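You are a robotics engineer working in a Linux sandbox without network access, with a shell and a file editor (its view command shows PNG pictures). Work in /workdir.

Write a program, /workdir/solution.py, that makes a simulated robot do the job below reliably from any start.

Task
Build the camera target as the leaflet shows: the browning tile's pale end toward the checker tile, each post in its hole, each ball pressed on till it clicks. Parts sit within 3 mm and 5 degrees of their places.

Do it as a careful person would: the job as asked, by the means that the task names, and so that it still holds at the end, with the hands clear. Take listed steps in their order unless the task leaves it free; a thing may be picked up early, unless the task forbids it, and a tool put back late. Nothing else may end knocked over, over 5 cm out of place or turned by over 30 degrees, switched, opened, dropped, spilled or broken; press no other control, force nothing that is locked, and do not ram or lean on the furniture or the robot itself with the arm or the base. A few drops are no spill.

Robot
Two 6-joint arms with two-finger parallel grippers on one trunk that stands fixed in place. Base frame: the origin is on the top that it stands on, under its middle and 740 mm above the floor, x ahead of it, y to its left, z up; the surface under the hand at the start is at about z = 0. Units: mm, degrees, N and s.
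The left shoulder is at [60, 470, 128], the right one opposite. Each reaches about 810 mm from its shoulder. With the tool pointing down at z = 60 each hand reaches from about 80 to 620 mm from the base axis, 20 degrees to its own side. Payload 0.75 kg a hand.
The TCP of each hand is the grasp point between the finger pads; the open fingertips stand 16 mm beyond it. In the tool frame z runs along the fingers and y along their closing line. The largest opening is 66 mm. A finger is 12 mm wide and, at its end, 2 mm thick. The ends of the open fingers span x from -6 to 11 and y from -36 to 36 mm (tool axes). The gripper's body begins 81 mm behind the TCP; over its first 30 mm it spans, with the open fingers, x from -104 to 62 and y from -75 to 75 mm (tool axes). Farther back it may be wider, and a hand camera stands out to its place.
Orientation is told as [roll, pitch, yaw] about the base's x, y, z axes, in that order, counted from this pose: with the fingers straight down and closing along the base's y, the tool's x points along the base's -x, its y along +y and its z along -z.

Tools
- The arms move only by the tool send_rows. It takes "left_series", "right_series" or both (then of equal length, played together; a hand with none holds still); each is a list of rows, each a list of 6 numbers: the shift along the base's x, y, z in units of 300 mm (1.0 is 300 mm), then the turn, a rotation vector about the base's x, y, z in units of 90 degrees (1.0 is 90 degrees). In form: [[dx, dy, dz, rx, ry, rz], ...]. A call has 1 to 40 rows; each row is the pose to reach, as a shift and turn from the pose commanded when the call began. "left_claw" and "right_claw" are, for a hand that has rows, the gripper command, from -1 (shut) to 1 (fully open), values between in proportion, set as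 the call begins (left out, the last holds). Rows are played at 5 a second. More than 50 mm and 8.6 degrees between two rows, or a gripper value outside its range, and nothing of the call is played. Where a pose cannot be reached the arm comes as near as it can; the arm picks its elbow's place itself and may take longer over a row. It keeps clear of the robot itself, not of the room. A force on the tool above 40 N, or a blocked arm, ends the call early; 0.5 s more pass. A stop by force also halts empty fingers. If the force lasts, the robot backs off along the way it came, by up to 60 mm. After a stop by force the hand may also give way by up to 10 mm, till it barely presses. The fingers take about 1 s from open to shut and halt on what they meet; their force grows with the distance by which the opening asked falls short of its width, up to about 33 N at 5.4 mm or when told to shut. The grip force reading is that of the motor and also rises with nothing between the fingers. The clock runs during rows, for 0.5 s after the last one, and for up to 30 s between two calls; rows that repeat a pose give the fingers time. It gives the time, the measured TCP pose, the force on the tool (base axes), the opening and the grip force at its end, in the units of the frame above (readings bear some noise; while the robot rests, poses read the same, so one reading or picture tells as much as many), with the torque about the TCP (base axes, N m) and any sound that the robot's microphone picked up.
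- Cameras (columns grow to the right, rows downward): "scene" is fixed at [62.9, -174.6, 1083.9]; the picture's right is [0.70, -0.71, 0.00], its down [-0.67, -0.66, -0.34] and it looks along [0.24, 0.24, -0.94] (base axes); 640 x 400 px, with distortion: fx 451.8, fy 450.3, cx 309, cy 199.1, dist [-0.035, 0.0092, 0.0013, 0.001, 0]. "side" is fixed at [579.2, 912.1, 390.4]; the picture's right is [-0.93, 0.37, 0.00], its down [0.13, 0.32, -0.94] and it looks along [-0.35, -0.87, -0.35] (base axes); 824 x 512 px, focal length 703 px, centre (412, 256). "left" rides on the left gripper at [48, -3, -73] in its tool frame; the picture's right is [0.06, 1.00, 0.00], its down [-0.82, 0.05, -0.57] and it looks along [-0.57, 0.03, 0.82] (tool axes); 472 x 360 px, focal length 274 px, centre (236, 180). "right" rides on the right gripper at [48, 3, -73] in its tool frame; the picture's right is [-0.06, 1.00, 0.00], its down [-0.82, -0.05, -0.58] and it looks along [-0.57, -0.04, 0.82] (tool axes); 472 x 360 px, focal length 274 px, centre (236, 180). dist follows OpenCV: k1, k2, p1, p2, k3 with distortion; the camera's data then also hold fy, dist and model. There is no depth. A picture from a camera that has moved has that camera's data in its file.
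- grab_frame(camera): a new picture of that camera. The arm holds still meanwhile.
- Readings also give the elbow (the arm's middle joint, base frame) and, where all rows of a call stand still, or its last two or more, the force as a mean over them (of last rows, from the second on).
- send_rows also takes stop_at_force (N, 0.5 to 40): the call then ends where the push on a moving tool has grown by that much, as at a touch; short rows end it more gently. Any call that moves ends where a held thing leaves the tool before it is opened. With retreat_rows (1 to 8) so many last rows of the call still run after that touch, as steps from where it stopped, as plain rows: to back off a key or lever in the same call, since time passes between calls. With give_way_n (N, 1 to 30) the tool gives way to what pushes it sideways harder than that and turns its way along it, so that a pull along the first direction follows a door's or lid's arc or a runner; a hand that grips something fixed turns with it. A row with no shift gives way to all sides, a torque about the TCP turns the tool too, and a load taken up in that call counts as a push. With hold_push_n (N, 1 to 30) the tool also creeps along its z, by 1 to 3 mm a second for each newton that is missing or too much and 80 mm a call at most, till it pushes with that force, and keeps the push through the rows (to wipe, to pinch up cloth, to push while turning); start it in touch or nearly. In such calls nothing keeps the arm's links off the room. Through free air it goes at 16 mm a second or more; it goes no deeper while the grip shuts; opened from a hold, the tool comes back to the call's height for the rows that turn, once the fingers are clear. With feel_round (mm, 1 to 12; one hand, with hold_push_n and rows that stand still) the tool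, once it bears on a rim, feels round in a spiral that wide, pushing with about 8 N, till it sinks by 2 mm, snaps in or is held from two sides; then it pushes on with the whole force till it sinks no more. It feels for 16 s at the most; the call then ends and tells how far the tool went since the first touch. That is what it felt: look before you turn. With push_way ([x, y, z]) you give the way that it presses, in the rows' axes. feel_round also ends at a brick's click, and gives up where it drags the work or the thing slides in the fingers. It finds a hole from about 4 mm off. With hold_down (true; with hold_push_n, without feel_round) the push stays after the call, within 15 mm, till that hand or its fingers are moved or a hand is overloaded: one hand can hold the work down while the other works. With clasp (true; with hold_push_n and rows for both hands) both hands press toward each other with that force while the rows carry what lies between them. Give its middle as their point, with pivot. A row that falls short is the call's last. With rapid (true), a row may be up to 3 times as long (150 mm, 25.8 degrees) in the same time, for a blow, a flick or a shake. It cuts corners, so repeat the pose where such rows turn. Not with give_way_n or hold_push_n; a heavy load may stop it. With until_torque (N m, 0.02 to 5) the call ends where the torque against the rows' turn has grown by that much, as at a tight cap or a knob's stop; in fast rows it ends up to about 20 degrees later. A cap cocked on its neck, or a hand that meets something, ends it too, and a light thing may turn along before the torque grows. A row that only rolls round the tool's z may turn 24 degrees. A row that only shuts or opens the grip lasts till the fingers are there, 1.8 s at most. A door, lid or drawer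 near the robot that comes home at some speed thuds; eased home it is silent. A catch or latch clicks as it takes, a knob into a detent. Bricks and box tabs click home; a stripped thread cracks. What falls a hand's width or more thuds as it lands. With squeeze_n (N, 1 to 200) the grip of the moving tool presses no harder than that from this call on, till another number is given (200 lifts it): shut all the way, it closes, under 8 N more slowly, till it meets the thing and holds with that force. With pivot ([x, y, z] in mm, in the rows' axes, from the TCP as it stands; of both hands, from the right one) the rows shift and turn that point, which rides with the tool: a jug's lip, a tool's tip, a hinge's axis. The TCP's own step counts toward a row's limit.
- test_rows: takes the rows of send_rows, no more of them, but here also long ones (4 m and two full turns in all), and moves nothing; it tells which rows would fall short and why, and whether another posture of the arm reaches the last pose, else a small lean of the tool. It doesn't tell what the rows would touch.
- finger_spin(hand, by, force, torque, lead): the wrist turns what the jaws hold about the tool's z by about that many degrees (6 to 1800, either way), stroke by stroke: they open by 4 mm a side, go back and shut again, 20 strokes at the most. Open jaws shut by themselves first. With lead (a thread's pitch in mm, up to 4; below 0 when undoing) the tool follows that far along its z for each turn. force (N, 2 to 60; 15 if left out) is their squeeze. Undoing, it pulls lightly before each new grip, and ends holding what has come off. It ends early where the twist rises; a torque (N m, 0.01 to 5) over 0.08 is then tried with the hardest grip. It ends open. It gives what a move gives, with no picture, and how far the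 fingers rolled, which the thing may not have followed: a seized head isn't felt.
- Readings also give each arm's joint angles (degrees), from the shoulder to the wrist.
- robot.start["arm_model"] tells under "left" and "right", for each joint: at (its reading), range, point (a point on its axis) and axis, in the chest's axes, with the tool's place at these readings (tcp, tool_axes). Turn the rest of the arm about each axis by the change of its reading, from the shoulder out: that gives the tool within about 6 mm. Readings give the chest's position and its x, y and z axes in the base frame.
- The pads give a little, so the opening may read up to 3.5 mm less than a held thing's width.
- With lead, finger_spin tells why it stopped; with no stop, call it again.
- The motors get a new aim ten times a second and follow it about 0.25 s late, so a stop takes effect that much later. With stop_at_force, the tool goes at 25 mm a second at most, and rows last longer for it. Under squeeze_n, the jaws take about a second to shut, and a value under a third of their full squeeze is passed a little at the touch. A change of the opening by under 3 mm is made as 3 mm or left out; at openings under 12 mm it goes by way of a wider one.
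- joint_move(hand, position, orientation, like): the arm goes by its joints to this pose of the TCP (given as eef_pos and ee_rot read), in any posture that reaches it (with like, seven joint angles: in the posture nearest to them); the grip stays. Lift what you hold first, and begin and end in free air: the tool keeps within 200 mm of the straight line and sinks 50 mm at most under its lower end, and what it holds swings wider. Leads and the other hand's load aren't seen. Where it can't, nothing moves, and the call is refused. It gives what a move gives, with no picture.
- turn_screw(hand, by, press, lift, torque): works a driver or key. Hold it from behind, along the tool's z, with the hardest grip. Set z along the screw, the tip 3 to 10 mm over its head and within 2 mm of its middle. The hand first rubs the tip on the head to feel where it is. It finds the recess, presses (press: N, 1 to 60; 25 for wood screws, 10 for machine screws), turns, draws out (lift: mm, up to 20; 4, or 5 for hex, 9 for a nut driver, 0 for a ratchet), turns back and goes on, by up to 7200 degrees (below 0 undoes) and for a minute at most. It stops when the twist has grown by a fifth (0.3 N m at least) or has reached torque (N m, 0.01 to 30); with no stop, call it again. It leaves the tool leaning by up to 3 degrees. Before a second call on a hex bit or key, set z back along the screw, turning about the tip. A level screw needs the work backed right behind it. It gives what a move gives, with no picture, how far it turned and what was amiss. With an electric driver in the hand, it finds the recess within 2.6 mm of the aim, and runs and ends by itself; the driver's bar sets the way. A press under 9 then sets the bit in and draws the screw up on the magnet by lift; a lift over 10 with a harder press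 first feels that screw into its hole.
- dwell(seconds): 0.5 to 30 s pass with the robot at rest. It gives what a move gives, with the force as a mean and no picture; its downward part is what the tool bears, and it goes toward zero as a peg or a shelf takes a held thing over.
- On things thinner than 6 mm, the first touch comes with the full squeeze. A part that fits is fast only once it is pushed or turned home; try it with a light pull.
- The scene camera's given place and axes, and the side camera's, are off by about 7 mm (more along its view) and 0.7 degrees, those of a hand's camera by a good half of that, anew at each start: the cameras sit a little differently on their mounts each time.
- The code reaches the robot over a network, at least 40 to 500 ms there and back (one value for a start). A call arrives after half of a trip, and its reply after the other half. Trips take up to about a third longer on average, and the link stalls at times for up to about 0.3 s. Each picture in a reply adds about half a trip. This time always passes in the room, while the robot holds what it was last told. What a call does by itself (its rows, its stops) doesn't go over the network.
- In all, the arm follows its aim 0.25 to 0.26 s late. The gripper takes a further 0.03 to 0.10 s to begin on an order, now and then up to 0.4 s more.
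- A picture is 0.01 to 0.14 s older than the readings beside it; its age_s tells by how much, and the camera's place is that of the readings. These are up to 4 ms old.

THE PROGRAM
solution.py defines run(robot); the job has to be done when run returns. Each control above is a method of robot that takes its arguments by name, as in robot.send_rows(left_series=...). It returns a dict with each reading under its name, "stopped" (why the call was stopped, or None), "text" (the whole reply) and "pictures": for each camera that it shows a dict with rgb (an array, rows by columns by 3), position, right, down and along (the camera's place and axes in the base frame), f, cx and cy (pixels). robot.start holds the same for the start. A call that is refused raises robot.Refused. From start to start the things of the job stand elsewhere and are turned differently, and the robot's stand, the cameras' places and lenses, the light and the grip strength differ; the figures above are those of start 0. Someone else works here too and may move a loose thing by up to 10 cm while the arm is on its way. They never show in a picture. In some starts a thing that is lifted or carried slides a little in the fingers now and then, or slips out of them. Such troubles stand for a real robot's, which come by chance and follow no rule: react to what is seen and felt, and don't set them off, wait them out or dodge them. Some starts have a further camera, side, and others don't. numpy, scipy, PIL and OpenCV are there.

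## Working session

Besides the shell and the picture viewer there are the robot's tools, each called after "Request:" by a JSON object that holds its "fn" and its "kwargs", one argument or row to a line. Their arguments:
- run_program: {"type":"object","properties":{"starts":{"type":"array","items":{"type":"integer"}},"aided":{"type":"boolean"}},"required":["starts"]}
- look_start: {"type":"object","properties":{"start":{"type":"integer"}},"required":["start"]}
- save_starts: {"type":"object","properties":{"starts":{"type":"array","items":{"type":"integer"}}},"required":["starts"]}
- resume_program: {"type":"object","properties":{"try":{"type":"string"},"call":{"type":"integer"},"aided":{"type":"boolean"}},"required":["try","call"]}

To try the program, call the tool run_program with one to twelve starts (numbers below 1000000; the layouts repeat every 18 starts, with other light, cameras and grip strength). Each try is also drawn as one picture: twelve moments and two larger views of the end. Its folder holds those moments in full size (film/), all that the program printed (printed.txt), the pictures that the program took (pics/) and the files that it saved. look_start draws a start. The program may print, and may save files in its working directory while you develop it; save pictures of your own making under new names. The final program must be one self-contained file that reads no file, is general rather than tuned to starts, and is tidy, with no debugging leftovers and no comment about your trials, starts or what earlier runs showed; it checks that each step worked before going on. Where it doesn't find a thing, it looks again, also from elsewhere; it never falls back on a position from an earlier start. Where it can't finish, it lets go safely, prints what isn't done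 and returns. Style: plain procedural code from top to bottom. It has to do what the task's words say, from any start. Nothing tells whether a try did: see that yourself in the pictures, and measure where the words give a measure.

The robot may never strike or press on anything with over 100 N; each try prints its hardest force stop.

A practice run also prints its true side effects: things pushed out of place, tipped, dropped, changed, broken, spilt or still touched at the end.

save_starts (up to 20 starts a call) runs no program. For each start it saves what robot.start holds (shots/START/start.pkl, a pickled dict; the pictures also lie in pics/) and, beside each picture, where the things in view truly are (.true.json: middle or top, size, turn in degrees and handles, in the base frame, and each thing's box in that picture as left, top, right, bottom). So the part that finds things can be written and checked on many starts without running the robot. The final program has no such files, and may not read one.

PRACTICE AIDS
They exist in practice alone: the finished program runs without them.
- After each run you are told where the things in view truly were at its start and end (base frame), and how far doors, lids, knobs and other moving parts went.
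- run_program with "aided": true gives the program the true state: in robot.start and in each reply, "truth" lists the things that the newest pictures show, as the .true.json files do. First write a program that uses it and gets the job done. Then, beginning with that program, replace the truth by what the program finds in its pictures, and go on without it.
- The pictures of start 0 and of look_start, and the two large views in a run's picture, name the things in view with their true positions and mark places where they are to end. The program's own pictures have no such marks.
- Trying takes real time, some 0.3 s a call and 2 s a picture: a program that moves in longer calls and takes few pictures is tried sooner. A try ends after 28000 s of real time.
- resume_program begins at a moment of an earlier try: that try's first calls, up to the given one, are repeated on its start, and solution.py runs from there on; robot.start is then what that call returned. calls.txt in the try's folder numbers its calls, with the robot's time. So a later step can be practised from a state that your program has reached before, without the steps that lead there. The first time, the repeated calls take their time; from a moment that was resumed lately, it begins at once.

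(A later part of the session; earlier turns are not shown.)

```bash
cd /workdir; cat src/f_calib.py src/g_things.py src/h_find.py src/j_plan.py
```

```text
# ---------------------------------------------------------------- survey and calibration

def survey(arm):
    """Pictures of all of the table on the arm's side."""
    views = []
    for radius, height, tilt, bearings in ((175, 320, -12, (-30, 10, 50, 90)),
                                           (400, 300, 5, range(86, -21, -21))):
        for bearing in bearings:
            pose = (shoulder(arm["side"]) @ turn("z", arm["side"] * bearing)
                    @ shift(radius, 0, height - 128) @ facing(0, tilt))
            travel(arm, joints_for(arm, pose), UNEXPLORED, None if arm["held"] else FULL_OPENING)
            views.append(look(arm))
    return views


def learn_camera(arm, views):
    """Take the table's colour, and the camera's place on the hand from the fingers' outline."""
    arm["table"] = np.median([view["rgb"][:100, 100:-100] for view in views], axis=(0, 1, 2))
    fingers = (lambda eye: finger_outline(arm["gap"]), GREY, 0.05)
    fits = [fit(view, np.eye(4), fingers, inv(arm["mount"]), [5, 5, 5, 0.5, 0.5, 0.5],
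                reaches=(30, 20, 10, 4, 2, 2)) for view in views]
    fits = sorted(fits, key=lambda result: -result["match"])[:5]
    steps = [difference(arm["mount"], inv(result["pose"])) for result in fits]
    arm["camera"] = nudge(arm["mount"], np.median(steps, axis=0))


def level(pose, height):
    return shift(*pose[:2, 3], height) @ turn("z", heading(pose[:2, 0]))


def spot_plate(view, guess=None):
    """Fit the plate in one picture, even if the camera's pose is rough; None if it isn't there."""
    camera, mask = camera_pose(view), finger_mask(view)
    guesses = [guess] if guess is not None else search_map(
        top_view([dict(view, mask=mask)], PLATE_HEIGHT), "plate", rest_pose("plate"), range(0, 360, 4), 4)
    fits = [fit(view, camera, SHAPES["plate"], pose, [15, 15, 15, 3, 3, 3], mask, (12, 8, 4, 2, 2)) for pose in guesses]
    best = max(fits, key=lambda result: result["match"] * result["seen"])
    if best["match"] > 0.65 and best["seen"] > 0.4:
        return dict(best, q=view["q"], camera=camera)
    return spot_plate(view) if guess is not None else None


def solve_arm(arm, sightings, camera):
    """Fit base, joint offsets and camera to sightings of the plate. Returns the plate's pose."""
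    spread = np.r_[6, 6, 6, 0.5, 0.5, 1, 1, 1, 2.5, 2.5, 2.5, 0.3, 0.3, 0.6, 0.5, 0.5, 0.5, 50, 50, 10]
    floor = np.diag(np.repeat([0.5, 0.1], 3) ** 2)
    weights = [inv(np.linalg.cholesky(4 * inv(seen["information"]) + floor)) for seen in sightings]
    pivot, tips, plate = shoulder(arm["side"]), shift(3, 0, 16), level(sightings[-1]["pose"], PLATE_HEIGHT)

    def take(x):
        arm["base"] = nudge(pivot, np.r_[x[:5], 0]) @ inv(pivot)
        arm["offsets"] = x[5:11]
        arm["camera"] = nudge(tips, x[11:17]) @ inv(tips) @ camera
        return nudge(plate, np.r_[x[17:19], 0, 0, 0, x[19]])

    def errors(x):
        pose = take(x)
        misses = [weight @ difference(seen["pose"], seen["camera"]
                                      @ inv(hand_pose(arm, seen["q"]) @ arm["camera"]) @ pose)
                  for seen, weight in zip(sightings, weights)]
        return np.r_[np.ravel(misses), x / spread]

    return take(least_squares(errors, np.zeros(20), x_scale=spread, loss="soft_l1", f_scale=2).x)


def calibrate(arm, views, plate):
    """Look at the plate from well-spread postures and fit the arm's model to what is seen."""
    camera = arm["camera"]
    sightings = [seen for seen in (spot_plate(view, plate) for view in views
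                                   if in_view(view, plate[:3, 3], 0)) if seen]
    postures = [q for distance in (240, 300)
                for q in viewpoints(arm, plate[:3, 3], distance, UNEXPLORED, (-15, 0, 15, 30))]
    chosen = [seen["q"] for seen in sightings] + [arm["q"]]
    for _ in range(5):
        chosen.append(max(postures, key=lambda q: norm((q - np.array(chosen)) * [2, 2, 2, 2, 2, 0.7], axis=1).min()))
    for q in sorted(chosen[-5:], key=lambda q: q[5]):
        if sightings:
            plate = solve_arm(arm, sightings, camera)
        travel(arm, q, UNEXPLORED)
        sightings += filter(None, [spot_plate(look(arm), plate)])
    return solve_arm(arm, sightings, camera) if len(sightings) > 3 else None


def in_view(view, point, margin):
    pixel = project(view, apply(inv(camera_pose(view)), point))
    return bool(np.all((pixel > margin) & (pixel < np.array(view["rgb"].shape[1::-1]) - margin)))


def first_sight(views):
    """The plate's pose from the pictures that show most dark ground."""
    def darkness(view):
        dark = top_view([dict(view, mask=finger_mask(view))], PLATE_HEIGHT).mean(axis=2) < 0.5
        return cv2.erode(cv2.dilate(np.uint8(dark), np.ones((10, 10))), np.ones((30, 30))).sum()

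    for view in sorted(views, key=darkness, reverse=True):
        seen = spot_plate(view)
        if seen:
            return level(seen["pose"], PLATE_HEIGHT)
    return None


# ---------------------------------------------------------------- things
# A thing is a dict with a name and a pose. A part that is in its place also has "on",
# the plate or post that bears it, and "local", its pose there. The plate comes first.

def bodies(name):
    """A thing's bulk as rounded boxes: half sizes in x and y, radius, lowest and highest z."""
    if name in HOLES:
        return [(0, 0, *cylinder) for cylinder in post_cylinders(name)]
    if name in TILE_HALF:
        return [(*TILE_HALF[name], 0, -TILE_HEIGHT, 0)]
    return {"ball": [(0, 0, BALL_RADIUS, -BALL_RADIUS, BALL_RADIUS), (0, 0, NECK_RADIUS, -NECK_END, 0)],
            "plate": [(*PLATE_HALF, 0, -PLATE_HEIGHT, RIM_HEIGHT)],
            "block": [(*BLOCK_HALF, 0, -TOPS["block"], 0)],
            "strip": [(*STRIP_HALF, 0, -TOPS["strip"], 5)]}[name]


def body_points(half_x, half_y, radius, low, high):
    if not radius:
        return block_points((-half_x, -half_y, low), (half_x, half_y, high), 17)
    return np.vstack([circle((0, 0, z), radius, 12)[:, :3]
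                      for z in np.linspace(low, high, int((high - low) / 20) + 2)])


def thing_points(thing):
    return np.vstack([body_points(*body) for body in bodies(thing["name"])])


BOARD = shift(0, -102) @ turn("x", -30)  # the leaflet's slanted face, in its x and z


def solids_of(things):
    """The table and the things as solids; a post that stands loose gets a wider berth."""
    solids = [TABLE]
    for thing in things:
        if thing["name"] == "leaflet":
            solids += [solid(thing["pose"] @ BOARD, 210, 0, 5, 0, 312, 8),
                       solid(shift(thing["pose"][0, 3] + 125), 0, 2000, 20, 0, 900, 8)]
            continue
        loose = "on" not in thing and thing["name"] != "plate"
        solids += [solid(thing["pose"], *body, 2 * loose + 3 * (loose and thing["name"] in HOLES))
                   for body in bodies(thing["name"])]
    return np.array(solids)


def carry_along(things):
    """Let the parts that are in their places follow the plate."""
    for thing in things:
        if "on" in thing:
            thing["pose"] = thing["on"]["pose"] @ thing["local"]


def rest_pose(name, lying=False):
    """A thing's pose as it stands or lies on the table at the origin."""
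    if name in TOPS:
        return shift(z=TOPS[name])
    if not lying:
        return shift(z=PIN_LENGTH if name in HOLES else NECK_END)
    if name == "ball":
        return shift(z=BALL_RADIUS) @ turn("y", 74)
    slope = heading((SHAFT_TOP[name] - FLANGE_HEIGHT, FLANGE_RADIUS - SHAFT_RADIUS))
    return shift(z=FLANGE_RADIUS) @ turn("y", 90 + slope)


# ---------------------------------------------------------------- finding things

def hidden(view, things, target=None):
    """The pixels where the fingers, the leaflet or parts in front of the target hide the view."""
    mask, arm = finger_mask(view), view["arm"]
    to_camera = inv(camera_pose(view))
    farthest = apply(to_camera @ target["pose"], thing_points(target))[:, 2].max() if target else np.inf
    for thing in things:
        if thing["name"] == "leaflet":
            points = apply(to_camera @ thing["pose"] @ BOARD, block_points((-210, 0, 0), (210, 0, 310), 30))
            if (points[:, 2] > 30).any():
                cover(view, mask, points[points[:, 2] > 30])
        elif thing is not target and thing["name"] in PARTS:
            pose = inv(arm["camera"]) @ thing["in_hand"] if thing is view["held"] else to_camera @ thing["pose"]
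            for body in bodies(thing["name"]):
                points = apply(pose, body_points(*body))
                if 5 < points[:, 2].min() < farthest:
                    cover(view, mask, points, 3)
    return mask


def find_leaflet(views):
    """The leaflet by its three dark drawings and the bare paper round them."""
    dark = [(x + u * dx - v * dy * 0.43, z + v * dy + u * dx * slope)
            for x, z, dx, dy, slope in ((-135, 197, 36, 17, -0.23), (0, 62, 36, 17, -0.23))
            for u in (-1, -0.3, 0.3, 1) for v in (-1, 1) for dy in [-dy]]
    dark += [(x, z) for x in (80, 134, 187) for z in (37, 72, 108)]
    bright = [(120, 292), (190, 280), (-130, 255), (0, 245), (-190, 60), (-75, 30), (0, 130), (130, 20),
              (-150, 155), (-200, 235), (-80, 240), (-190, 160), (40, 105), (-20, 25), (200, 120), (66, 40)]
    pattern = apply(BOARD, np.insert(dark + bright, 1, 0, axis=1))
    best = np.array([580, 0, -90])
    for reach, step in (((150, 500, 10), (12, 12, 10)), ((15, 15, 9), (3, 3, 1.5))):
        x, y, yaws = (np.arange(b - r, b + r + 1, s) for b, r, s in zip(best, reach, step))
        spots = np.array([(i, j, 0) for i in x for j in y])
        scores = []
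        for yaw in yaws:
            grey = colours_at(views, spots[:, None] + apply(turn("z", yaw), pattern)).mean(axis=2)
            grey = np.nan_to_num(grey, nan=0.7).clip(0.35, 1)
            scores.append(grey[:, len(dark):].mean(axis=1) - grey[:, :len(dark)].mean(axis=1))
        which, spot = np.unravel_index(np.argmax(scores), np.shape(scores))
        best = np.r_[spots[spot, :2], yaws[which]]
    note("leaflet", np.max(scores))
    return {"name": "leaflet", "pose": shift(*best[:2]) @ turn("z", best[2])}


def verify(views, name, pose, things):
    """Fit a thing near a pose in the pictures that show it best. Returns it with a score."""
    thing, fits = {"name": name, "pose": pose}, []
    spread, floor = np.array([8, 8, 4, 2, 2, 6]), np.diag(np.repeat([1.5, 0.3], 3) ** 2)
    for view in sorted(views, key=lambda view: norm((camera_pose(view) - pose)[:3, 3])):
        if len(fits) < 4 and in_view(view, pose[:3, 3], 0):
            result = fit(view, camera_pose(view), SHAPES[name], pose, spread, hidden(view, things, thing), (6, 3, 2, 2))
            fits += [result] * (result["seen"] > 0.55)
    good = [result for result in fits if result["match"] > 0.6]
    if good:
        weights = [inv(2 * inv(result["information"]) + floor) for result in good]
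        steps = np.array([difference(pose, result["pose"]) for result in good])
        step = np.linalg.solve(sum(weights), sum(weight @ step for weight, step in zip(weights, steps)))
        thing["pose"] = nudge(pose, step)
    thing["score"] = np.mean(sorted([0.5] + [result["match"] for result in fits])[-2:]) if fits else 0
    thing["dbg"] = [round(r["match"], 2) for r in fits]
    return thing


def find(views, colours, name, things, count=1):
    """The best few things of a name that the map suggests and the pictures bear out."""
    rests = [(rest_pose(name), range(0, 360 if name == "browning tile" else 180, 5) if name in TOPS else [0])]
    if name in HOLES:
        rests.append((rest_pose(name, lying=True), range(0, 360, 6)))
    found = []
    for rest, yaws in rests:
        for pose in search_map(colours, name, rest, yaws, 30 if name == "ball" else 4):
            under = [TOPS[thing["name"]] for thing in things if name in PARTS and thing["name"] in ("plate", "block", "strip")
                     and (abs(apply(inv(thing["pose"]), pose[:3, 3])[:2]) < bodies(thing["name"])[0][:2]).all()]
            found.append(verify(views, name, shift(z=max(under, default=0)) @ pose, things))
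    return sorted(found, key=lambda thing: -thing["score"])


# ---------------------------------------------------------------- planning
# A job is a part, what it is to go on, and its pose there. A way to hold a part is
# a cost, an arm and the tool's pose in the part's frame.

GROUND = {"name": "table", "pose": np.eye(4)}
PAD = np.array([3.5, 0, 9])  # where a round part is held, in the tool's frame


def opening_for(name, grasp, slack=0):
    """A part's width between the fingers at a grasp, with some slack."""
    if name in TILE_HALF:
        half = TILE_HALF[name][1]
    elif name in HOLES:
        half = SHAFT_RADIUS if apply(grasp, PAD)[2] > 10 else FLANGE_RADIUS
    else:
        half = BALL_RADIUS
    return min(2 * half + slack, FULL_OPENING)


@cache
def grasps_of(name):
    """The grasps of a part, as pairs of a cost and the tool's pose in the part's frame."""
    if name in TILE_HALF:
        return [(abs(tilt) / 10,
                 shift(z=5 * abs(np.sin(np.radians(tilt))) - 9) @ facing(azimuth, tilt) @ shift(-3.5, 0, -16))
                for tilt in (0, 15, -15, 30, -30) for azimuth in (0, 180)]
    pad = shift(*-PAD)
    if name == "ball":
        return [(abs(tilt) / 10, facing(0, tilt) @ pad) for tilt in (0, 15, -15, 30, 45, -45)]
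    grasps, flange = [], solid(np.eye(4), *bodies(name)[0], 3)[None]
    for tilt in (0, 15, 30, 45, 60, 75, 95, 115, 135, -45, -60, -75, -95, -115, -135):
        lowest = max(20, SHAFT_TOP[name] + STUD_LENGTH - 50 / max(np.cos(np.radians(tilt)), 0.1))
        tools = {height: shift(z=height) @ facing(0, tilt) @ pad for height in np.arange(lowest, SHAFT_TOP[name] - 7, 8)}
        clear = [height for height, tool in tools.items() if clearance(apply(tool, hand_points(2 * SHAFT_RADIUS)), flange) > 0]
        grasps += [(min(abs(tilt - 20) / 20, 3) + height / 25 + 2 * (tilt < 0), tools[height]) for height in clear[:5:2]]
        if abs(tilt) > 60:
            grasps.append((8, shift(z=FLANGE_HEIGHT / 2) @ facing(0, tilt) @ pad))
    return grasps


def ways_to_hold(arms, thing):
    for arm in arms:
        if arm["held"] is thing:
            return [(0, arm, inv(thing["in_hand"]))]
    return [(cost, arm, grasp) for cost, grasp in sorted(grasps_of(thing["name"]), key=lambda pair: pair[0])
            for arm in arms]


def spins_of(name):
    """The turns about a part's z axis that leave it looking the same."""
    degrees = {"checker tile": [0, 180], "browning tile": [0]}.get(name, range(0, 360, 15))
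    return [turn("z", angle) for angle in degrees]


def strain(q):
    """A cost that grows as a posture gets stretched, twisted or near a limit."""
    if joint_room(q) < 0:
        return np.inf
    return 12 / (joint_room(q) + 2) + abs(q[3]) / 40 + abs(q[5]) / 200 + (max(90 - q[2], 0) / 35) ** 2


def crowding(arm, tool, points, solids):
    """A cost that grows as the hand comes near things at a tool pose and on the way there."""
    q, spare = joints_for(arm, tool), 20
    if clearance(apply(tool, points), solids[:2]) < -1:
        return np.inf
    for pose in (tool, tool @ shift(z=-25), tool @ shift(z=-50), shift(z=35) @ tool):
        passed = joints_for(arm, pose)
        spare = min(spare, room_at(arm, passed, points, solids[2:]))
        if spare < 0 or joint_room(passed) < 0 or abs(passed - q).max() > 40:
            return np.inf
    return 20 / (spare + 2) - 20 / 22


def best_spin(way, name, pose, solids, slack, budget=np.inf):
    """The cheapest turn of a grasp about a part at a pose, as cost and spin (None if none will do)."""
    _, arm, grasp = way
    points = hand_points(opening_for(name, grasp, slack))
    tools = [(spin, pose @ spin @ grasp) for spin in spins_of(name)]
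    options = [(strain(joints_for(arm, tool)), spin, tool) for spin, tool in tools if abs(tool[2, 1]) < 0.14]
    best = budget, None
    for cost, spin, tool in sorted(options, key=lambda option: option[0]):
        if cost < best[0]:
            cost += crowding(arm, tool, points, solids)
        if cost < best[0]:
            best = cost, spin
    return best


def plan_move(ways, job, things):
    """The cheapest way to do a job with one grasp; None if there is none."""
    thing, support, local = job
    name, goal, plan, budget = thing["name"], support["pose"] @ local, None, np.inf
    others = [other for other in things if other is not thing]
    solids = solids_of(others)
    loose = [other for other in others if other["name"] in PARTS and "on" not in other]
    if clearance(apply(goal, thing_points(thing)), solids_of(loose)[1:]) < 0:
        return None
    for way in ways:
        cost, arm, grasp = way
        taking, take = (0, np.eye(4)) if arm["held"] is thing else best_spin(way, name, thing["pose"], solids, 24, budget - cost)
        if take is None:
            continue
        giving, give = best_spin(way, name, goal, solids, 12, budget - cost - taking)
        if give is not None:
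            budget = cost + taking + giving
            plan = {"cost": budget, "arm": arm, "thing": thing, "grasp": take @ grasp,
                    "on": support, "local": local @ give @ inv(take)}
    return plan


def free_places(thing, things):
    """Poses in which a part could rest on the bare table, those nearest the plate first."""
    name, points = thing["name"], thing_points(thing)
    solids = np.vstack([solids_of([other for other in things if other is not thing])[1:], ROBOT])
    spots = [(x, y) for x in range(120, 501, 45) for y in range(-380, 441, 45)]
    spots.sort(key=lambda spot: norm(spot - things[0]["pose"][:2, 3]) + 0.5 * abs(spot[1]))
    for index, spot in enumerate(spots):
        for yaw in [0] if name == "ball" else range(20 * index % 60, 360, 60):
            pose = shift(*spot) @ turn("z", yaw) @ rest_pose(name, name in HOLES)
            if clearance(apply(pose, points), solids) > 25:
                yield pose


def plan_relay(ways, job, things):
    """A move to a place on the table from where the job can be done with a new grasp."""
    (takers, givers), (thing, support, local) = ways, job
    others = [other for other in things if other is not thing]
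    solids, name, plans = solids_of(others), thing["name"], []
    takers = [way for way in takers
              if way[1]["held"] or best_spin(way, name, thing["pose"], solids, 24)[1] is not None]
    givers = [way for way in givers if best_spin(way, name, support["pose"] @ local, solids, 12)[1] is not None]
    for place in free_places(thing, things) if takers and givers else ():
        first = plan_move(takers, (thing, GROUND, place), things)
        second = first and plan_move(givers, ({"name": name, "pose": place}, support, local), others)
        if second:
            plans.append(dict(first, cost=first["cost"] + second["cost"]))
        if len(plans) == 8:
            break
    return min(plans, key=lambda plan: plan["cost"], default=None)


def plan_set_down(arms, thing, things):
    """A move to any free place on the table; a post that can't be laid down is stood up."""
    ways, name = ways_to_hold(arms, thing), thing["name"]
    for standing in (False, True):
        for place in islice(free_places(thing, things), 150):
            place = shift(*place[:2, 3]) @ rest_pose(name) if standing else place
            plan = plan_move(ways, (thing, GROUND, place), things)
            if plan:
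                return plan
    return None


def open_jobs(things):
    """The jobs that are left in each of the leaflet's steps, the lowest first."""
    plate = things[0]
    loose = sorted((thing for thing in things if "on" not in thing), key=lambda thing: SHAFT_TOP.get(thing["name"], 0))
    bare = [post for post in things if post["name"] in HOLES and "on" in post
            and not any(thing.get("on") is post for thing in things)]
    return [[(tile, plate, shift(*POCKETS[tile["name"]], TILE_HEIGHT)) for tile in loose if tile["name"] in POCKETS],
            [(post, plate, shift(*HOLES[post["name"]])) for post in loose if post["name"] in HOLES],
            [(ball, post, shift(z=SHAFT_TOP[post["name"]] + NECK_END))
             for post in sorted(bare, key=lambda post: SHAFT_TOP[post["name"]])
             for ball in loose if ball["name"] == "ball"]]


def next_plan(arms, things):
    """The next move: a part straight to its place if possible, else by way of the table."""
    held = next((arm["held"] for arm in arms if arm["held"]), None)
    for jobs in open_jobs(things):
        if held and jobs and not any(job[0] is held for job in jobs):
            break
        jobs = [job for job in jobs if not held or job[0] is held]
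        for job in jobs:
            plan = plan_move(ways_to_hold(arms, job[0]), job, things)
            if plan:
                return plan
        for job in jobs:
            fresh = ways_to_hold(arms, {"name": job[0]["name"]})
            plan = plan_relay((ways_to_hold(arms, job[0]), fresh), job, things)
            if plan:
                return plan
    return held and plan_set_down(arms, held, things)
```

```bash
cd /workdir; cat src/k_handle.py src/m_main.py dev/x5.py dev/log.py dev/tru.py dev/dv.py dev/mk.sh; cat tmp/d1.py tmp/d2.py
```

```text
# ---------------------------------------------------------------- handling a part

def refit(view, thing, things, spread, least_seen=0.15):
    """Correct a thing's pose from a picture. Returns whether it was seen near there."""
    prior = level(thing["pose"], PLATE_HEIGHT) if thing["name"] == "plate" else thing["pose"]
    result = best_fit(view, camera_pose(view), thing["name"], prior, spread, hidden(view, things, thing))
    note("refit", thing, result)
    found = result["match"] > 0.62 and result["seen"] > least_seen
    if found:
        thing["pose"] = result["pose"]
    return found


def refit_plate(view, things, spread):
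    found = refit(view, things[0], things, [spread, spread, 0.5, 0.08, 0.08, spread / 5], 0.04)
    carry_along(things)
    return found


def refit_held(view, spread):
    """Correct the held part's pose in the fingers from a picture."""
    thing = view["held"]
    result = best_fit(view, view["arm"]["camera"], thing["name"], thing["in_hand"], spread, finger_mask(view))
    note("held", dict(thing, pose=thing["in_hand"]), result)
    if result["match"] < 0.5:
        raise Setback(f"the {thing['name']} isn't in the fingers as it should be")
    thing["in_hand"] = result["pose"]


def inspect(arm, thing, near, things, opening=None):
    """Before the hand goes down to near some joints, see from above that a thing is still there."""
    solids = solids_of([other for other in things if other is not arm["held"]])
    point = hand_pose(arm, near)[:3, 3] if thing is things[0] else apply(thing["pose"], thing_points(thing)).mean(axis=0)
    postures = viewpoints(arm, point, 230, solids)
    for q in sorted(postures, key=lambda q: norm((q - near) * [2, 2, 2, 2, 2, 1]))[:12:4]:
        travel(arm, q, solids, opening)
        view = look(arm)
        found = arm["held"] and refit_plate(view, things, 3)
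        if found if thing is things[0] else refit(view, thing, things, [1, 1, 1, 1, 1, 1] if "on" in thing else [8, 8, 5, 1, 1, 4]):
            return
    raise Setback(f"the {thing['name']} isn't where it was")


def grip(arm, opening):
    return send(arm, [arm["aim"]] * 5, opening)


def holds(arm, name, grasp):
    return abs(arm["gap"] - opening_for(name, grasp) + 1.5) < 3.5


def pick(plan, things):
    arm, thing, grasp = plan["arm"], plan["thing"], plan["grasp"]
    name = thing["name"]
    inspect(arm, thing, joints_for(arm, thing["pose"] @ grasp), things, opening_for(name, grasp, 24))
    travel(arm, joints_for(arm, thing["pose"] @ grasp @ shift(z=-50)), solids_of(things))
    for back in (25, 0):
        if not refit(look(arm), thing, things, [5, 5, 3, 1, 1, 4]):
            raise Setback(f"the {name} isn't where it was")
        settle(arm, thing["pose"] @ grasp @ shift(z=-back), 0.7 + back / 20)
    grip(arm, 0)
    note("gap", arm)
    if not holds(arm, name, grasp):
        raise Setback(f"the fingers missed the {name}")
    arm["held"], thing["in_hand"] = thing, inv(hand_pose(arm)) @ thing["pose"]
    follow(arm, straight(arm, hand_pose(arm), shift(z=35) @ hand_pose(arm), 12))
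    refit_held(look(arm), [2, 1, 2, 1, 4, 1])


def aim_at(arm, goal, height=0):
    """The tool pose that holds the part at a height over a goal."""
    return shift(z=height) @ goal @ inv(arm["held"]["in_hand"])


def offset_from(arm, goal):
    """How far the held part is from a goal."""
    return difference(goal, hand_pose(arm) @ arm["held"]["in_hand"])[:3]


def goal_of(plan):
    return plan["on"]["pose"] @ plan["local"]


def line_up(plan, things, height, aside=(0, 0)):
    """Look at the held part and at its place, and bring the one to a height over the other."""
    arm, support = plan["arm"], plan["on"]
    view = look(arm)
    refit_held(view, [1, 0.5, 1, 1, 3, 1])
    if support is not GROUND:
        refit_plate(view, things, 1.5)
    if support["name"] in HOLES:
        refit(view, support, things, [0.7, 0.7, 0.3, 1, 1, 1], 0.05)
    settle(arm, shift(*aside) @ aim_at(arm, goal_of(plan), height), 0.7 + height / 40)


def corner_first(arm, goal, corner):
    """Joints that dip one corner of a tile into its pocket, draw it against the rim and level the tile."""
    half = np.array(TILE_HALF[arm["held"]["name"]])
    pivot, slopes = shift(*(corner * half), -TILE_HEIGHT), np.degrees(4.5 / (2 * half)) * corner
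    poses = [hand_pose(arm)]
    for outward, height, tilt in ((-2.2, 7, 1), (-2.2, 1.2, 1), (2, 1.2, 1), (2, 0.8, 0.5), (2, 0, 0), (0, -1.5, 0)):
        tipped = shift(*(outward * corner), height) @ turn("y", tilt * slopes[0]) @ turn("x", -tilt * slopes[1])
        poses.append(aim_at(arm, goal @ pivot @ tipped @ inv(pivot)))
    return [q for start, end in zip(poses, poses[1:]) for q in straight(arm, start, end, 1.2)]


def lower(arm, goal, height):
    """Lower the held part to a height over its goal. Returns the height that it got to."""
    aim = shift(*offset_from(arm, goal)[:2].clip(-0.5, 0.5)) @ aim_at(arm, goal, height)
    follow(arm, straight(arm, hand_pose(arm), aim, 1.5))
    note("lower", offset_from(arm, goal))
    return offset_from(arm, goal)[2]


def seat_tile(arm, goal, attempt):
    paths = [corner_first(arm, goal, np.array(corner)) for corner in ((1, 1), (-1, -1), (1, -1), (-1, 1))]
    paths = [path for path in paths if min(map(joint_room, path)) > 0] or [max(paths, key=lambda path: min(map(joint_room, path)))]
    follow(arm, paths[attempt % len(paths)])
    note("corner", offset_from(arm, goal))
    return press(arm, goal, 4) < 1.3


def press(arm, goal, force):
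    """Press the held part down where it is. Returns its height over the goal."""
    aim = shift(*offset_from(arm, goal)[:2]) @ aim_at(arm, goal)
    follow(arm, [joints_for(arm, aim)] * 2, push=force)
    note("press", force, offset_from(arm, goal))
    return offset_from(arm, goal)[2]


def seat_round(arm, goal, entry):
    """Slide a post into its hole, or a ball onto its stud and press till it clicks."""
    if lower(arm, goal, entry - 5) > entry - 2.7:
        return False
    lower(arm, goal, -1)
    if arm["held"]["name"] in HOLES:
        return press(arm, goal, 4) < 2
    for force in range(8, 33, 4):
        if not arm["clicked"]:
            press(arm, goal, force)
    return arm["clicked"]


def seat(plan, things, entry):
    """Set the held part in its place; if it doesn't go in, lift it, look again and aim a little aside."""
    arm, name = plan["arm"], plan["thing"]["name"]
    arm["clicked"] = False
    for attempt in range(8):
        aside = turn("z", 137 * attempt)[:2, 0] * 0.25 * attempt * (attempt > 1)
        line_up(plan, things, entry + 3, aside)
        goal = goal_of(plan)
        note("at", offset_from(arm, goal))
        if seat_tile(arm, goal, attempt) if name in POCKETS else seat_round(arm, shift(*aside) @ goal, entry):
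            return
        lower(arm, goal, entry + 6)
    raise Setback(f"the {name} won't go into its place")


def let_go(arm):
    """Ease off, open the fingers and draw them back."""
    follow(arm, [arm["q"]])
    thing, arm["held"] = arm["held"], None
    grip(arm, opening_for(thing["name"], inv(thing["in_hand"]), 12))
    follow(arm, straight(arm, hand_pose(arm), hand_pose(arm) @ shift(z=-50), 12))


def place(plan, things):
    arm, thing, support = plan["arm"], plan["thing"], plan["on"]
    name, entry = thing["name"], 0
    if support is not GROUND:
        entry = RIM_HEIGHT if name in POCKETS else PIN_LENGTH if name in HOLES else STUD_LENGTH
        inspect(arm, support, joints_for(arm, aim_at(arm, goal_of(plan))), things)
    solids = solids_of([other for other in things if other is not thing])
    travel(arm, joints_for(arm, aim_at(arm, goal_of(plan), entry + 30)), solids)
    line_up(plan, things, entry + 10)
    if support is GROUND:
        lower(arm, goal_of(plan), -2)
    else:
        seat(plan, things, entry)
        thing.update(on=support, local=plan["local"])
    thing["pose"] = goal_of(plan)
    let_go(arm)
    if not refit(look(arm), thing, things, [5, 5, 2, 1, 1, 4] if support is GROUND else np.ones(6)):
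        raise Setback(f"the {name} isn't where it was put")
    miss = difference(goal_of(plan), thing["pose"])
    note("miss", miss)
    carry_along(things)
    if support is not GROUND and (norm(miss[:3]) > 3.5 or norm(miss[3:]) > 2.5):
        raise Setback(f"the {name} doesn't sit right")


# ---------------------------------------------------------------- the job

def withdraw(arm):
    """After a setback: open fingers that hold nothing, lift the hand straight up and park it."""
    for _ in range(3):
        try:
            if arm["held"] and not holds(arm, arm["held"]["name"], inv(arm["held"]["in_hand"])):
                arm["held"] = None
            if not arm["held"]:
                grip(arm, min(arm["gap"] + 12, FULL_OPENING))
            follow(arm, between(arm["side"], arm["q"], raised(arm, arm["q"], 260), 25, 6))
            travel(arm, PARKED, UNEXPLORED)
            return home(arm)
        except Setback as setback:
            print("Setback:", setback)


def build(arms, things):
    """Move parts till none is left that can be moved to its place."""
    last = None
    for _ in range(30):
        plan = next_plan(arms, things)
        if last and not (plan and plan["arm"] is last):
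            travel(last, PARKED, solids_of(things))
        if not plan:
            return
        last = plan["arm"]
        note("plan", plan)
        if not last["held"]:
            pick(plan, things)
        place(plan, things)

NOTES=open('notes.txt','w')
def say(*a): print(robot_.n,*a,file=NOTES,flush=True)
def note(k,*a):
    if k in('refit','held'):
        t,r=a;say('  ',k,t['name'][:5],'m%.2f s%.2f'%(r['match'],r['seen']),difference(t['pose'],r['pose']));LOG.append(dict(k='fit',n=robot_.n,what=k,name=t['name'],prior=t['pose'].copy(),res=r))
    elif k=='gap': say('   gap',a[0]['gap'])
    elif k=='plan':
        p=a[0];say('PLAN',p['thing']['name'],p['thing']['pose'][:3,3],'->',p['on']['name'],p['arm']['hand'],180-lean(p['grasp']).round(),'cost %.1f'%p['cost'],robot_.clock)
    else: say('  ',k,*a)
def truth_things(robot,old,arms):
    T={}
    for c in ['scene','left','right']+['side']*('side' in robot.start['pictures']):
        for t in robot.grab_frame(camera=c).get('truth') or []: T[t['name'],tuple(t['centre'])]=t
    for e in LOG[::-1][:120]:
        if e['k']=='mark': break
        for t in (e.get('r') or {}).get('truth') or []:
            if not any(k[0]==t['name'] and (t['name']!='marker ball' or norm(np.subtract(k[1],t['centre']))<20) for k in T): T[t['name'],tuple(t['centre'])]=t
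    say('TRUTH',[(t['name'],t['centre'],t['yaw'],t['tilt']) for t in T.values()])
    new=true_things(T.values());plate=new[0]
    new.sort(key=lambda t:(t is not plate,t['name']=='ball'))
    for t in new:
        n=t['name']
        if n in POCKETS or n in HOLES:
            l=shift(*POCKETS[n],16) if n in POCKETS else shift(*HOLES[n])
            if norm((plate['pose']@l-t['pose'])[:3,3])<2.5 and lean(t['pose'])<3: t.update(on=plate,local=l)
        if n=='ball':
            for p in new:
                l=shift(z=SHAFT_TOP.get(p['name'],0)+NECK_END)
                if p['name'] in HOLES and 'on' in p and norm((p['pose']@l-t['pose'])[:3,3])<3: t.update(on=p,local=l)
    for a in arms:
        if a['held']: new=[t for t in new if not(t['name']==a['held']['name'] and t['pose'][2,3]>180)]+[a['held']]
    return new
def job(robot):
    global robot_;robot_=robot
    arms=[start_arm(robot,h) for h in SIDES];plate=None
    for arm in arms:
        views=survey(arm);learn_camera(arm,views)
        if plate is None: plate=first_sight(views)
        arm['plate']=calibrate(arm,views,plate)
        travel(arm,PARKED,UNEXPLORED)
    things=truth_things(robot,None,arms)
    for a in arms:
        a['base']=things[0]['pose']@inv(a['plate'])@a['base']
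        LOG.append(dict(k='cal',hand=a['hand'],plate=things[0]['pose'],model={k:a[k] for k in('base','offsets','camera','table')}))
    for attempt in range(4):
        try:
            build(arms,things);break
        except Setback as s:
            print('Setback',robot.n,s);say('SETBACK',s)
            for a in arms: withdraw(a)
            LOG.append(dict(k='mark'))
            for a in arms: survey(a);travel(a,PARKED,UNEXPLORED)
            things=truth_things(robot,things,arms)
    print('done',sum('on' in t for t in things),robot.n,robot.clock)
run=wrap(job)


import pickle, time, traceback
LOG = []
class Spy:
    def __init__(s, r): s.r = r; s.start = r.start; s.Refused = r.Refused; s.n = 0; s.clock = 0; s.truth = r.start.get('truth')
    def __getattr__(s, k):
        def call(**kw):
            out = getattr(s.r, k)(**kw); s.n += 1
            if out.get('clock') is not None: s.clock = out['clock']
            if out.get('truth'): s.truth = out['truth']
            LOG.append(dict(k=k, n=s.n, kw=kw, r=out))
            if out.get('stopped'): print('STOP', s.n, out['stopped'][:110])
            if out.get('heard') not in (None,'','snap'): print('HEARD', s.n, out['heard'])
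            return out
        return call
_follow = follow
def follow(arm, path, *a, **k):
    q0 = arm['q'].copy(); r = _follow(arm, path, *a, **k)
    LOG.append(dict(k='follow', hand=arm['hand'], q0=q0, path=np.array(path), q=arm['q'].copy(), aim=arm['aim'].copy(), trim=arm['trim'].copy()))
    return r
_look = look
def look(arm):
    v = _look(arm); LOG[-1].update(gap=arm['gap'], q=v['q'], model={k: arm[k] for k in ('base', 'offsets', 'camera', 'table')}, hand=arm['hand'], held=arm['held'] and dict(arm['held'])); v['n'] = LOG[-1]['n']
    return v
def wrap(job):
    def run(robot):
        np.set_printoptions(precision=1, suppress=True, linewidth=200)
        spy = Spy(robot); LOG.append(dict(k='start', r=robot.start)); t = time.process_time()
        try: job(spy)
        except Exception: traceback.print_exc()
        print('cpu %.0f' % (time.process_time() - t))
        pickle.dump(LOG, open('log.pkl', 'wb'))
    return run

def true_thing(t):
    n=t['name'];P=shift(*t['centre'])@turn('z',t['yaw'])
    n={'marker ball':'ball','target plate':'plate','post block':'block','peg strip':'strip'}.get(n,n)
    if n in HOLES:
        if t['tilt']: P=P@turn('z',-90)@turn('y',t['tilt'])
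        P=P@shift(z=14-t['size'][2]/2)
    elif n in TILE_HALF: P=P@shift(z=8)
    elif n=='ball': P=shift(*t['centre'])@shift(z=1)
    elif n=='leaflet': P[2,3]=0
    else: P[2,3]={'plate':PLATE_HEIGHT,'block':20,'strip':8}[n]
    return {'name':n,'pose':P}
def true_things(T):
    return sorted([true_thing(t) for t in T],key=lambda t:t['name']!='plate')
import os;os.environ['OMP_NUM_THREADS']='1';os.environ['OPENBLAS_NUM_THREADS']='1'
import sys,glob,pickle,time,json
from sol import *
import sol
from base import show
np.set_printoptions(precision=2,suppress=True,linewidth=170)
def mkarm(s,hand):
    mount=inv(read_tool(s,hand))@read_camera(s['pictures'][hand])
    return {"hand":hand,"side":SIDES[hand],"base":np.eye(4),"offsets":np.zeros(6),"mount":mount,"camera":mount,"table":None,"held":None}
def mkview(arm,p,gap):
    return {"arm":arm,"q":inverse(arm['side'],read_camera(p)@inv(arm['mount'])),"gap":gap,"rgb":np.float32(p['rgb']),"f":p['f'],"centre":np.array([p['cx'],p['cy']])-.5}
def draw(view,camera,items,f=1,mask=None,gam=.75):
    im=np.uint8(255*(view['rgb']/255)**gam)
    if mask is not None: im[cv2.morphologyEx(mask,cv2.MORPH_GRADIENT,np.ones((2,2)))>0]=(255,0,255)
    im=cv2.resize(im,None,fx=f,fy=f,interpolation=cv2.INTER_CUBIC)
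    for shape,pose in items:
        o=shape[0](apply(inv(pose),camera[:3,3]))
        for u in project(view,apply(inv(camera)@pose,o[:,:3])):
            if abs(u).max()<2000: cv2.circle(im,tuple(int(v) for v in (u+.5)*f),0 if f<2 else 1,(0,255,0),-1)
    return im
def load(d):
    """views with the model as logged at the time; calibrated arms"""
    L=pickle.load(open(d+'/log.pkl','rb'));s=L[0]['r']
    arms={h:mkarm(s,h) for h in SIDES} if 'left' in s['pictures'] and 'right' in s['pictures'] else {h:{"hand":h,"side":SIDES[h],"held":None} for h in SIDES}
    V=[]
    for e in L:
        if e['k']=='grab_frame' and 'model' in e:
            h=e['hand'];arms[h].update(e['model']);p=e['r']['pictures'][h]
            V.append({"arm":arms[h],"q":e['q'],"gap":e['gap'],"rgb":np.float32(p['rgb']),"f":p['f'],"centre":np.array([p['cx'],p['cy']])-.5,'n':e['n'],'truth':e['r'].get('truth'),'held':e['held'],'hand':h})
        if e['k']=='cal': arms[e['hand']].update(e['model']);arms[e['hand']]['plate']=e['plate']
    return L,arms,V
def truths(L):
    T={}
    for e in L:
        for t in (e.get('r') or {}).get('truth') or []: T.setdefault((t['name'],tuple(t['centre'])),t)
    return list(T.values())
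def align(L,arms):
    """move both arms' frames so that the plate is where it truly is"""
    t=next(t for t in truths(L) if t['name']=='target plate');P=shift(*t['centre'][:2],PLATE_HEIGHT)@turn('z',t['yaw'])
    for a in arms.values():
        a['base']=P@inv(a['plate'])@a['base'];a['plate']=P
    return P
sol.note=lambda *a:None
exec(open('/workdir/dev/tru.py').read())
#!/bin/bash
# usage: mk.sh [footer]  -> solution.py ; always refreshes dev/sol.py
cd /workdir; cat src/[a-z]_*.py > dev/sol.py
if [ -n "$1" ]; then cat dev/sol.py "$@" > solution.py; fi
import sys;sys.path.insert(0,'dev')
from dv import *
def prep(d):
    L,arms,V=load(d);V=V[:30]
    T={}
    for e in L:
        if e.get('n',0)>V[-1]['n']+1: break
        for t in (e.get('r') or {}).get('truth') or []: T.setdefault((t['name'],tuple(t['centre'])),t)
    t=next(t for t in T.values() if t['name']=='target plate');P=shift(*t['centre'][:2],PLATE_HEIGHT)@turn('z',t['yaw'])
    for a in arms.values(): a['base']=P@inv(a['plate'])@a['base']
    return V,true_things(T.values())
if __name__=='__main__':
  ims=[]
  for d in sys.argv[1:]:
    V,T=prep(d);t0=time.time()
    for v in V: v['mask']=finger_mask(v)
    sol.note=lambda *a:print(*a,end=' ')
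    lf=find_leaflet(V);tl=[t for t in T if t['name']=='leaflet']
    print(d,tl and difference(tl[0]['pose'],lf['pose'])[[0,1,5]],'%.1fs'%(time.time()-t0))
    for v in V: v['mask']=hidden(v,[lf])
    ims.append(np.uint8(np.nan_to_num(top_view(V,15)*170).clip(0,255)))
  show('tmp/a.png',ims[:4],4)
import sys;sys.path.insert(0,'tmp')
from d1 import *
for d in sys.argv[1:]:
    V,T=prep(d);t0=time.time()
    things=[t for t in T if t['name'] in('plate','leaflet')]
    for v in V: v['mask']=hidden(v,things)
    C=top_view(V,15);s=d[-2:]
    for n in ['block','strip',*PARTS]:
        F=find(V,C,n,things);tr=[t for t in T if t['name']==n]
        def err(f):
            t=min(tr,key=lambda t:norm((t['pose']-f['pose'])[:3,3]));e=difference(t['pose'],f['pose'])
            ang=np.degrees(np.arccos(np.clip(t['pose'][:3,2]@f['pose'][:3,2],-1,1))) if n in HOLES else (e[5]+90)%180-90 if n!='browning tile' and n!='ball' else e[5]*(n!='ball')
            return e[:3],ang
        k=len(tr);ok=[f for f in F if norm(err(f)[0])<12 and abs(err(f)[1])<25];bad=[f for f in F if not any(f is o for o in ok)]
        worst=max([norm(err(f)[0]) for f in F[:k]]);wa=max(abs(err(f)[1]) for f in F[:k])
        s+=f" {n[:3]} {F[k-1]['score']:.2f}/{bad[0]['score'] if bad else 0:.2f} {worst:.0f},{wa:.0f}"
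        if worst>7 or wa>12 or F[k-1]['score']<.7: s+=' !!'+str([(f['pose'][:3,3].round(),round(lean(f['pose'])),f['dbg']) for f in F[:k+1]]).replace('np.float64','').replace('array','')
        if n in('block','strip'): things.append(F[0])
    print(s,'%.0fs'%(time.time()-t0),flush=True)
```

View /workdir/start0/pics/000_scene.png

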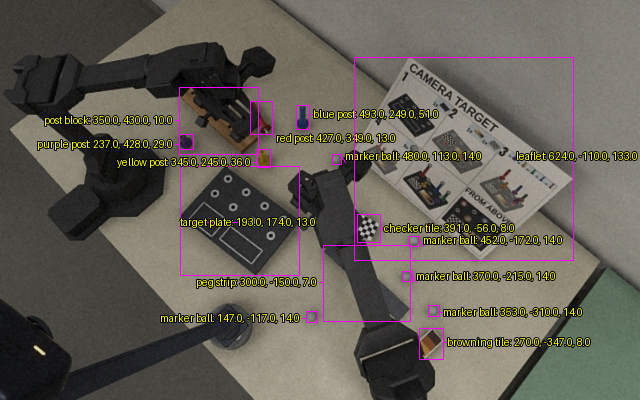

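```bash
cd /workdir; dev/mk.sh dev/log.py dev/tru.py dev/x5.py; python -c "import ast;ast.parse(open('solution.py').read())"; ls runs | tr '\n' ' '; du -sh runs; df -h . | tail -1; cat tmp/n.sh tmp/v6.py dev/base.py | head -90
```

```text
002_start1 003_start9 004_start9 005_start20 005_start9 006_start18 006_start19 006_start20 006_start23 006_start26 006_start30 006_start32 006_start34 007_start9 008_start0 009_start0 009_start12 010_start37 010_start38 010_start39 010_start40 010_start41 010_start42 010_start43 010_start44 010_start46 010_start49 010_start50 010_start52 011_start9 012_start2 012_start8 013_start2 013_start8 014_start2 014_start8 015_start54 015_start55 015_start59 015_start61 015_start67 015_start69 015_start70 015_start71 2.4G	runs
/dev/vda        252G  4.0G   78G   5% /
#!/bin/bash
# n.sh run start from to
grep -v TRUTH runs/$1_start$2/notes.txt | cut -c1-125 | awk -v a=$3 -v b=$4 '$1>=a && $1<=b'
import sys;sys.path.insert(0,'dev')
from dv import *
ims=[];C={}
for a in sys.argv[1:]:
    d,n=a.split(':');n=int(n);d='runs/'+d.replace('_','_start')
    if d not in C: C[d]=load(d)
    L,arms,V=C[d];v=next(v for v in V if v['n']==n)
    F=[e for e in L if e['k']=='fit' and e['n']==n]
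    items=[(SHAPES[e['name']],e['res']['pose'] if e['what']=='refit' else hand_pose(v['arm'],v['q'])@e['res']['pose']) for e in F]
    im=draw(v,camera_pose(v),items,1);cv2.putText(im,a,(5,15),0,.5,(255,255,0));ims.append(im)
show('tmp/a.png',ims,3)
import numpy as np, cv2, pickle
from scipy.spatial.transform import Rotation as Ro
from scipy import ndimage as ndi
from scipy.optimize import least_squares
np.set_printoptions(precision=2,suppress=True,linewidth=170)
R0=np.diag([-1.,1,-1])
def rot(rpy): return Ro.from_euler('xyz',rpy,degrees=True).as_matrix()@R0
def rv(v): return Ro.from_rotvec(np.asarray(v,float),degrees=True).as_matrix()
def vr(R): return Ro.from_matrix(R).as_rotvec(degrees=True)
def Rz(a):
    c,s=np.cos(np.radians(a)),np.sin(np.radians(a)); return np.array([[c,-s,0],[s,c,0],[0,0,1.]])
def Ry(a):
    c,s=np.cos(np.radians(a)),np.sin(np.radians(a)); return np.array([[c,0,s],[0,1.,0],[-s,0,c]])
def T(R,p):
    M=np.eye(4);M[:3,:3]=R;M[:3,3]=p;return M
def ap(M,P): return np.asarray(P,float)@M[:3,:3].T+M[:3,3]
inv=np.linalg.inv
def camT(p):
    R=np.array([p['right'],p['down'],p['along']]).T
    u,_,v=np.linalg.svd(R)
    return T(u@v,p['position'])
def proj(p,Pc):
    x=Pc[...,0]/Pc[...,2];y=Pc[...,1]/Pc[...,2]
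    if 'dist' in p:
        k1,k2,p1,p2,k3=p['dist'];r=x*x+y*y;g=1+r*(k1+r*(k2+r*k3))
        x,y=x*g+2*p1*x*y+p2*(r+2*x*x),y*g+p1*(r+2*y*y)+2*p2*x*y
    return np.stack([p['f']*x+p['cx']-.5,p.get('fy',p['f'])*y+p['cy']-.5],-1)
SG={'left':-1,'right':1}
def fk(h,q):
    s=SG[h]
    R=Rz(s*q[0])@Ry(q[1]);p=np.array([60,-470.*s,128])+R@[59.6,0,300]
    R=R@Ry(q[2]);p=p+R@[0,0,300]
    R=R@Rz(s*q[3])@Ry(q[4]);p=p+R@[0,0,199.7]
    return T(R@Rz(s*q[5]),p)
def q6(r,h): return np.array(r[h+'_joint angles'])[[0,1,3,4,5,6]]
def ik(h,M,q0):
    def f(q):
        N=fk(h,q);return np.r_[N[:3,3]-M[:3,3],3*vr(N[:3,:3]@M[:3,:3].T)]
    return least_squares(f,q0).x
def pose(r,h): return T(rot(r[h+'_ee_rot']),r[h+'_eef_pos'])
def show(name,ims,cols,f=1):
    ims=[cv2.resize(i,None,fx=f,fy=f,interpolation=cv2.INTER_CUBIC) if f!=1 else i for i in ims]
    H=max(i.shape[0] for i in ims);W=max(i.shape[1] for i in ims)
    ims=[np.pad(i,((0,H-i.shape[0]),(0,W-i.shape[1]),(0,0))) for i in ims]
    ims+= [np.zeros_like(ims[0])]*(-len(ims)%cols)
    cv2.imwrite(name,np.vstack([np.hstack(ims[j:j+cols]) for j in range(0,len(ims),cols)])[...,::-1])
def rectify(p,M,x0,x1,y0,y1,z,res):
    # M: plane frame -> camera
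    X,Y=np.meshgrid(np.arange(x0,x1,res),np.arange(y1,y0,-res))
    uv=proj(p,ap(M,np.stack([X,Y,X*0+z],-1))).astype(np.float32)
    return cv2.remap(p['rgb'],uv[...,0],uv[...,1],cv2.INTER_CUBIC)
```

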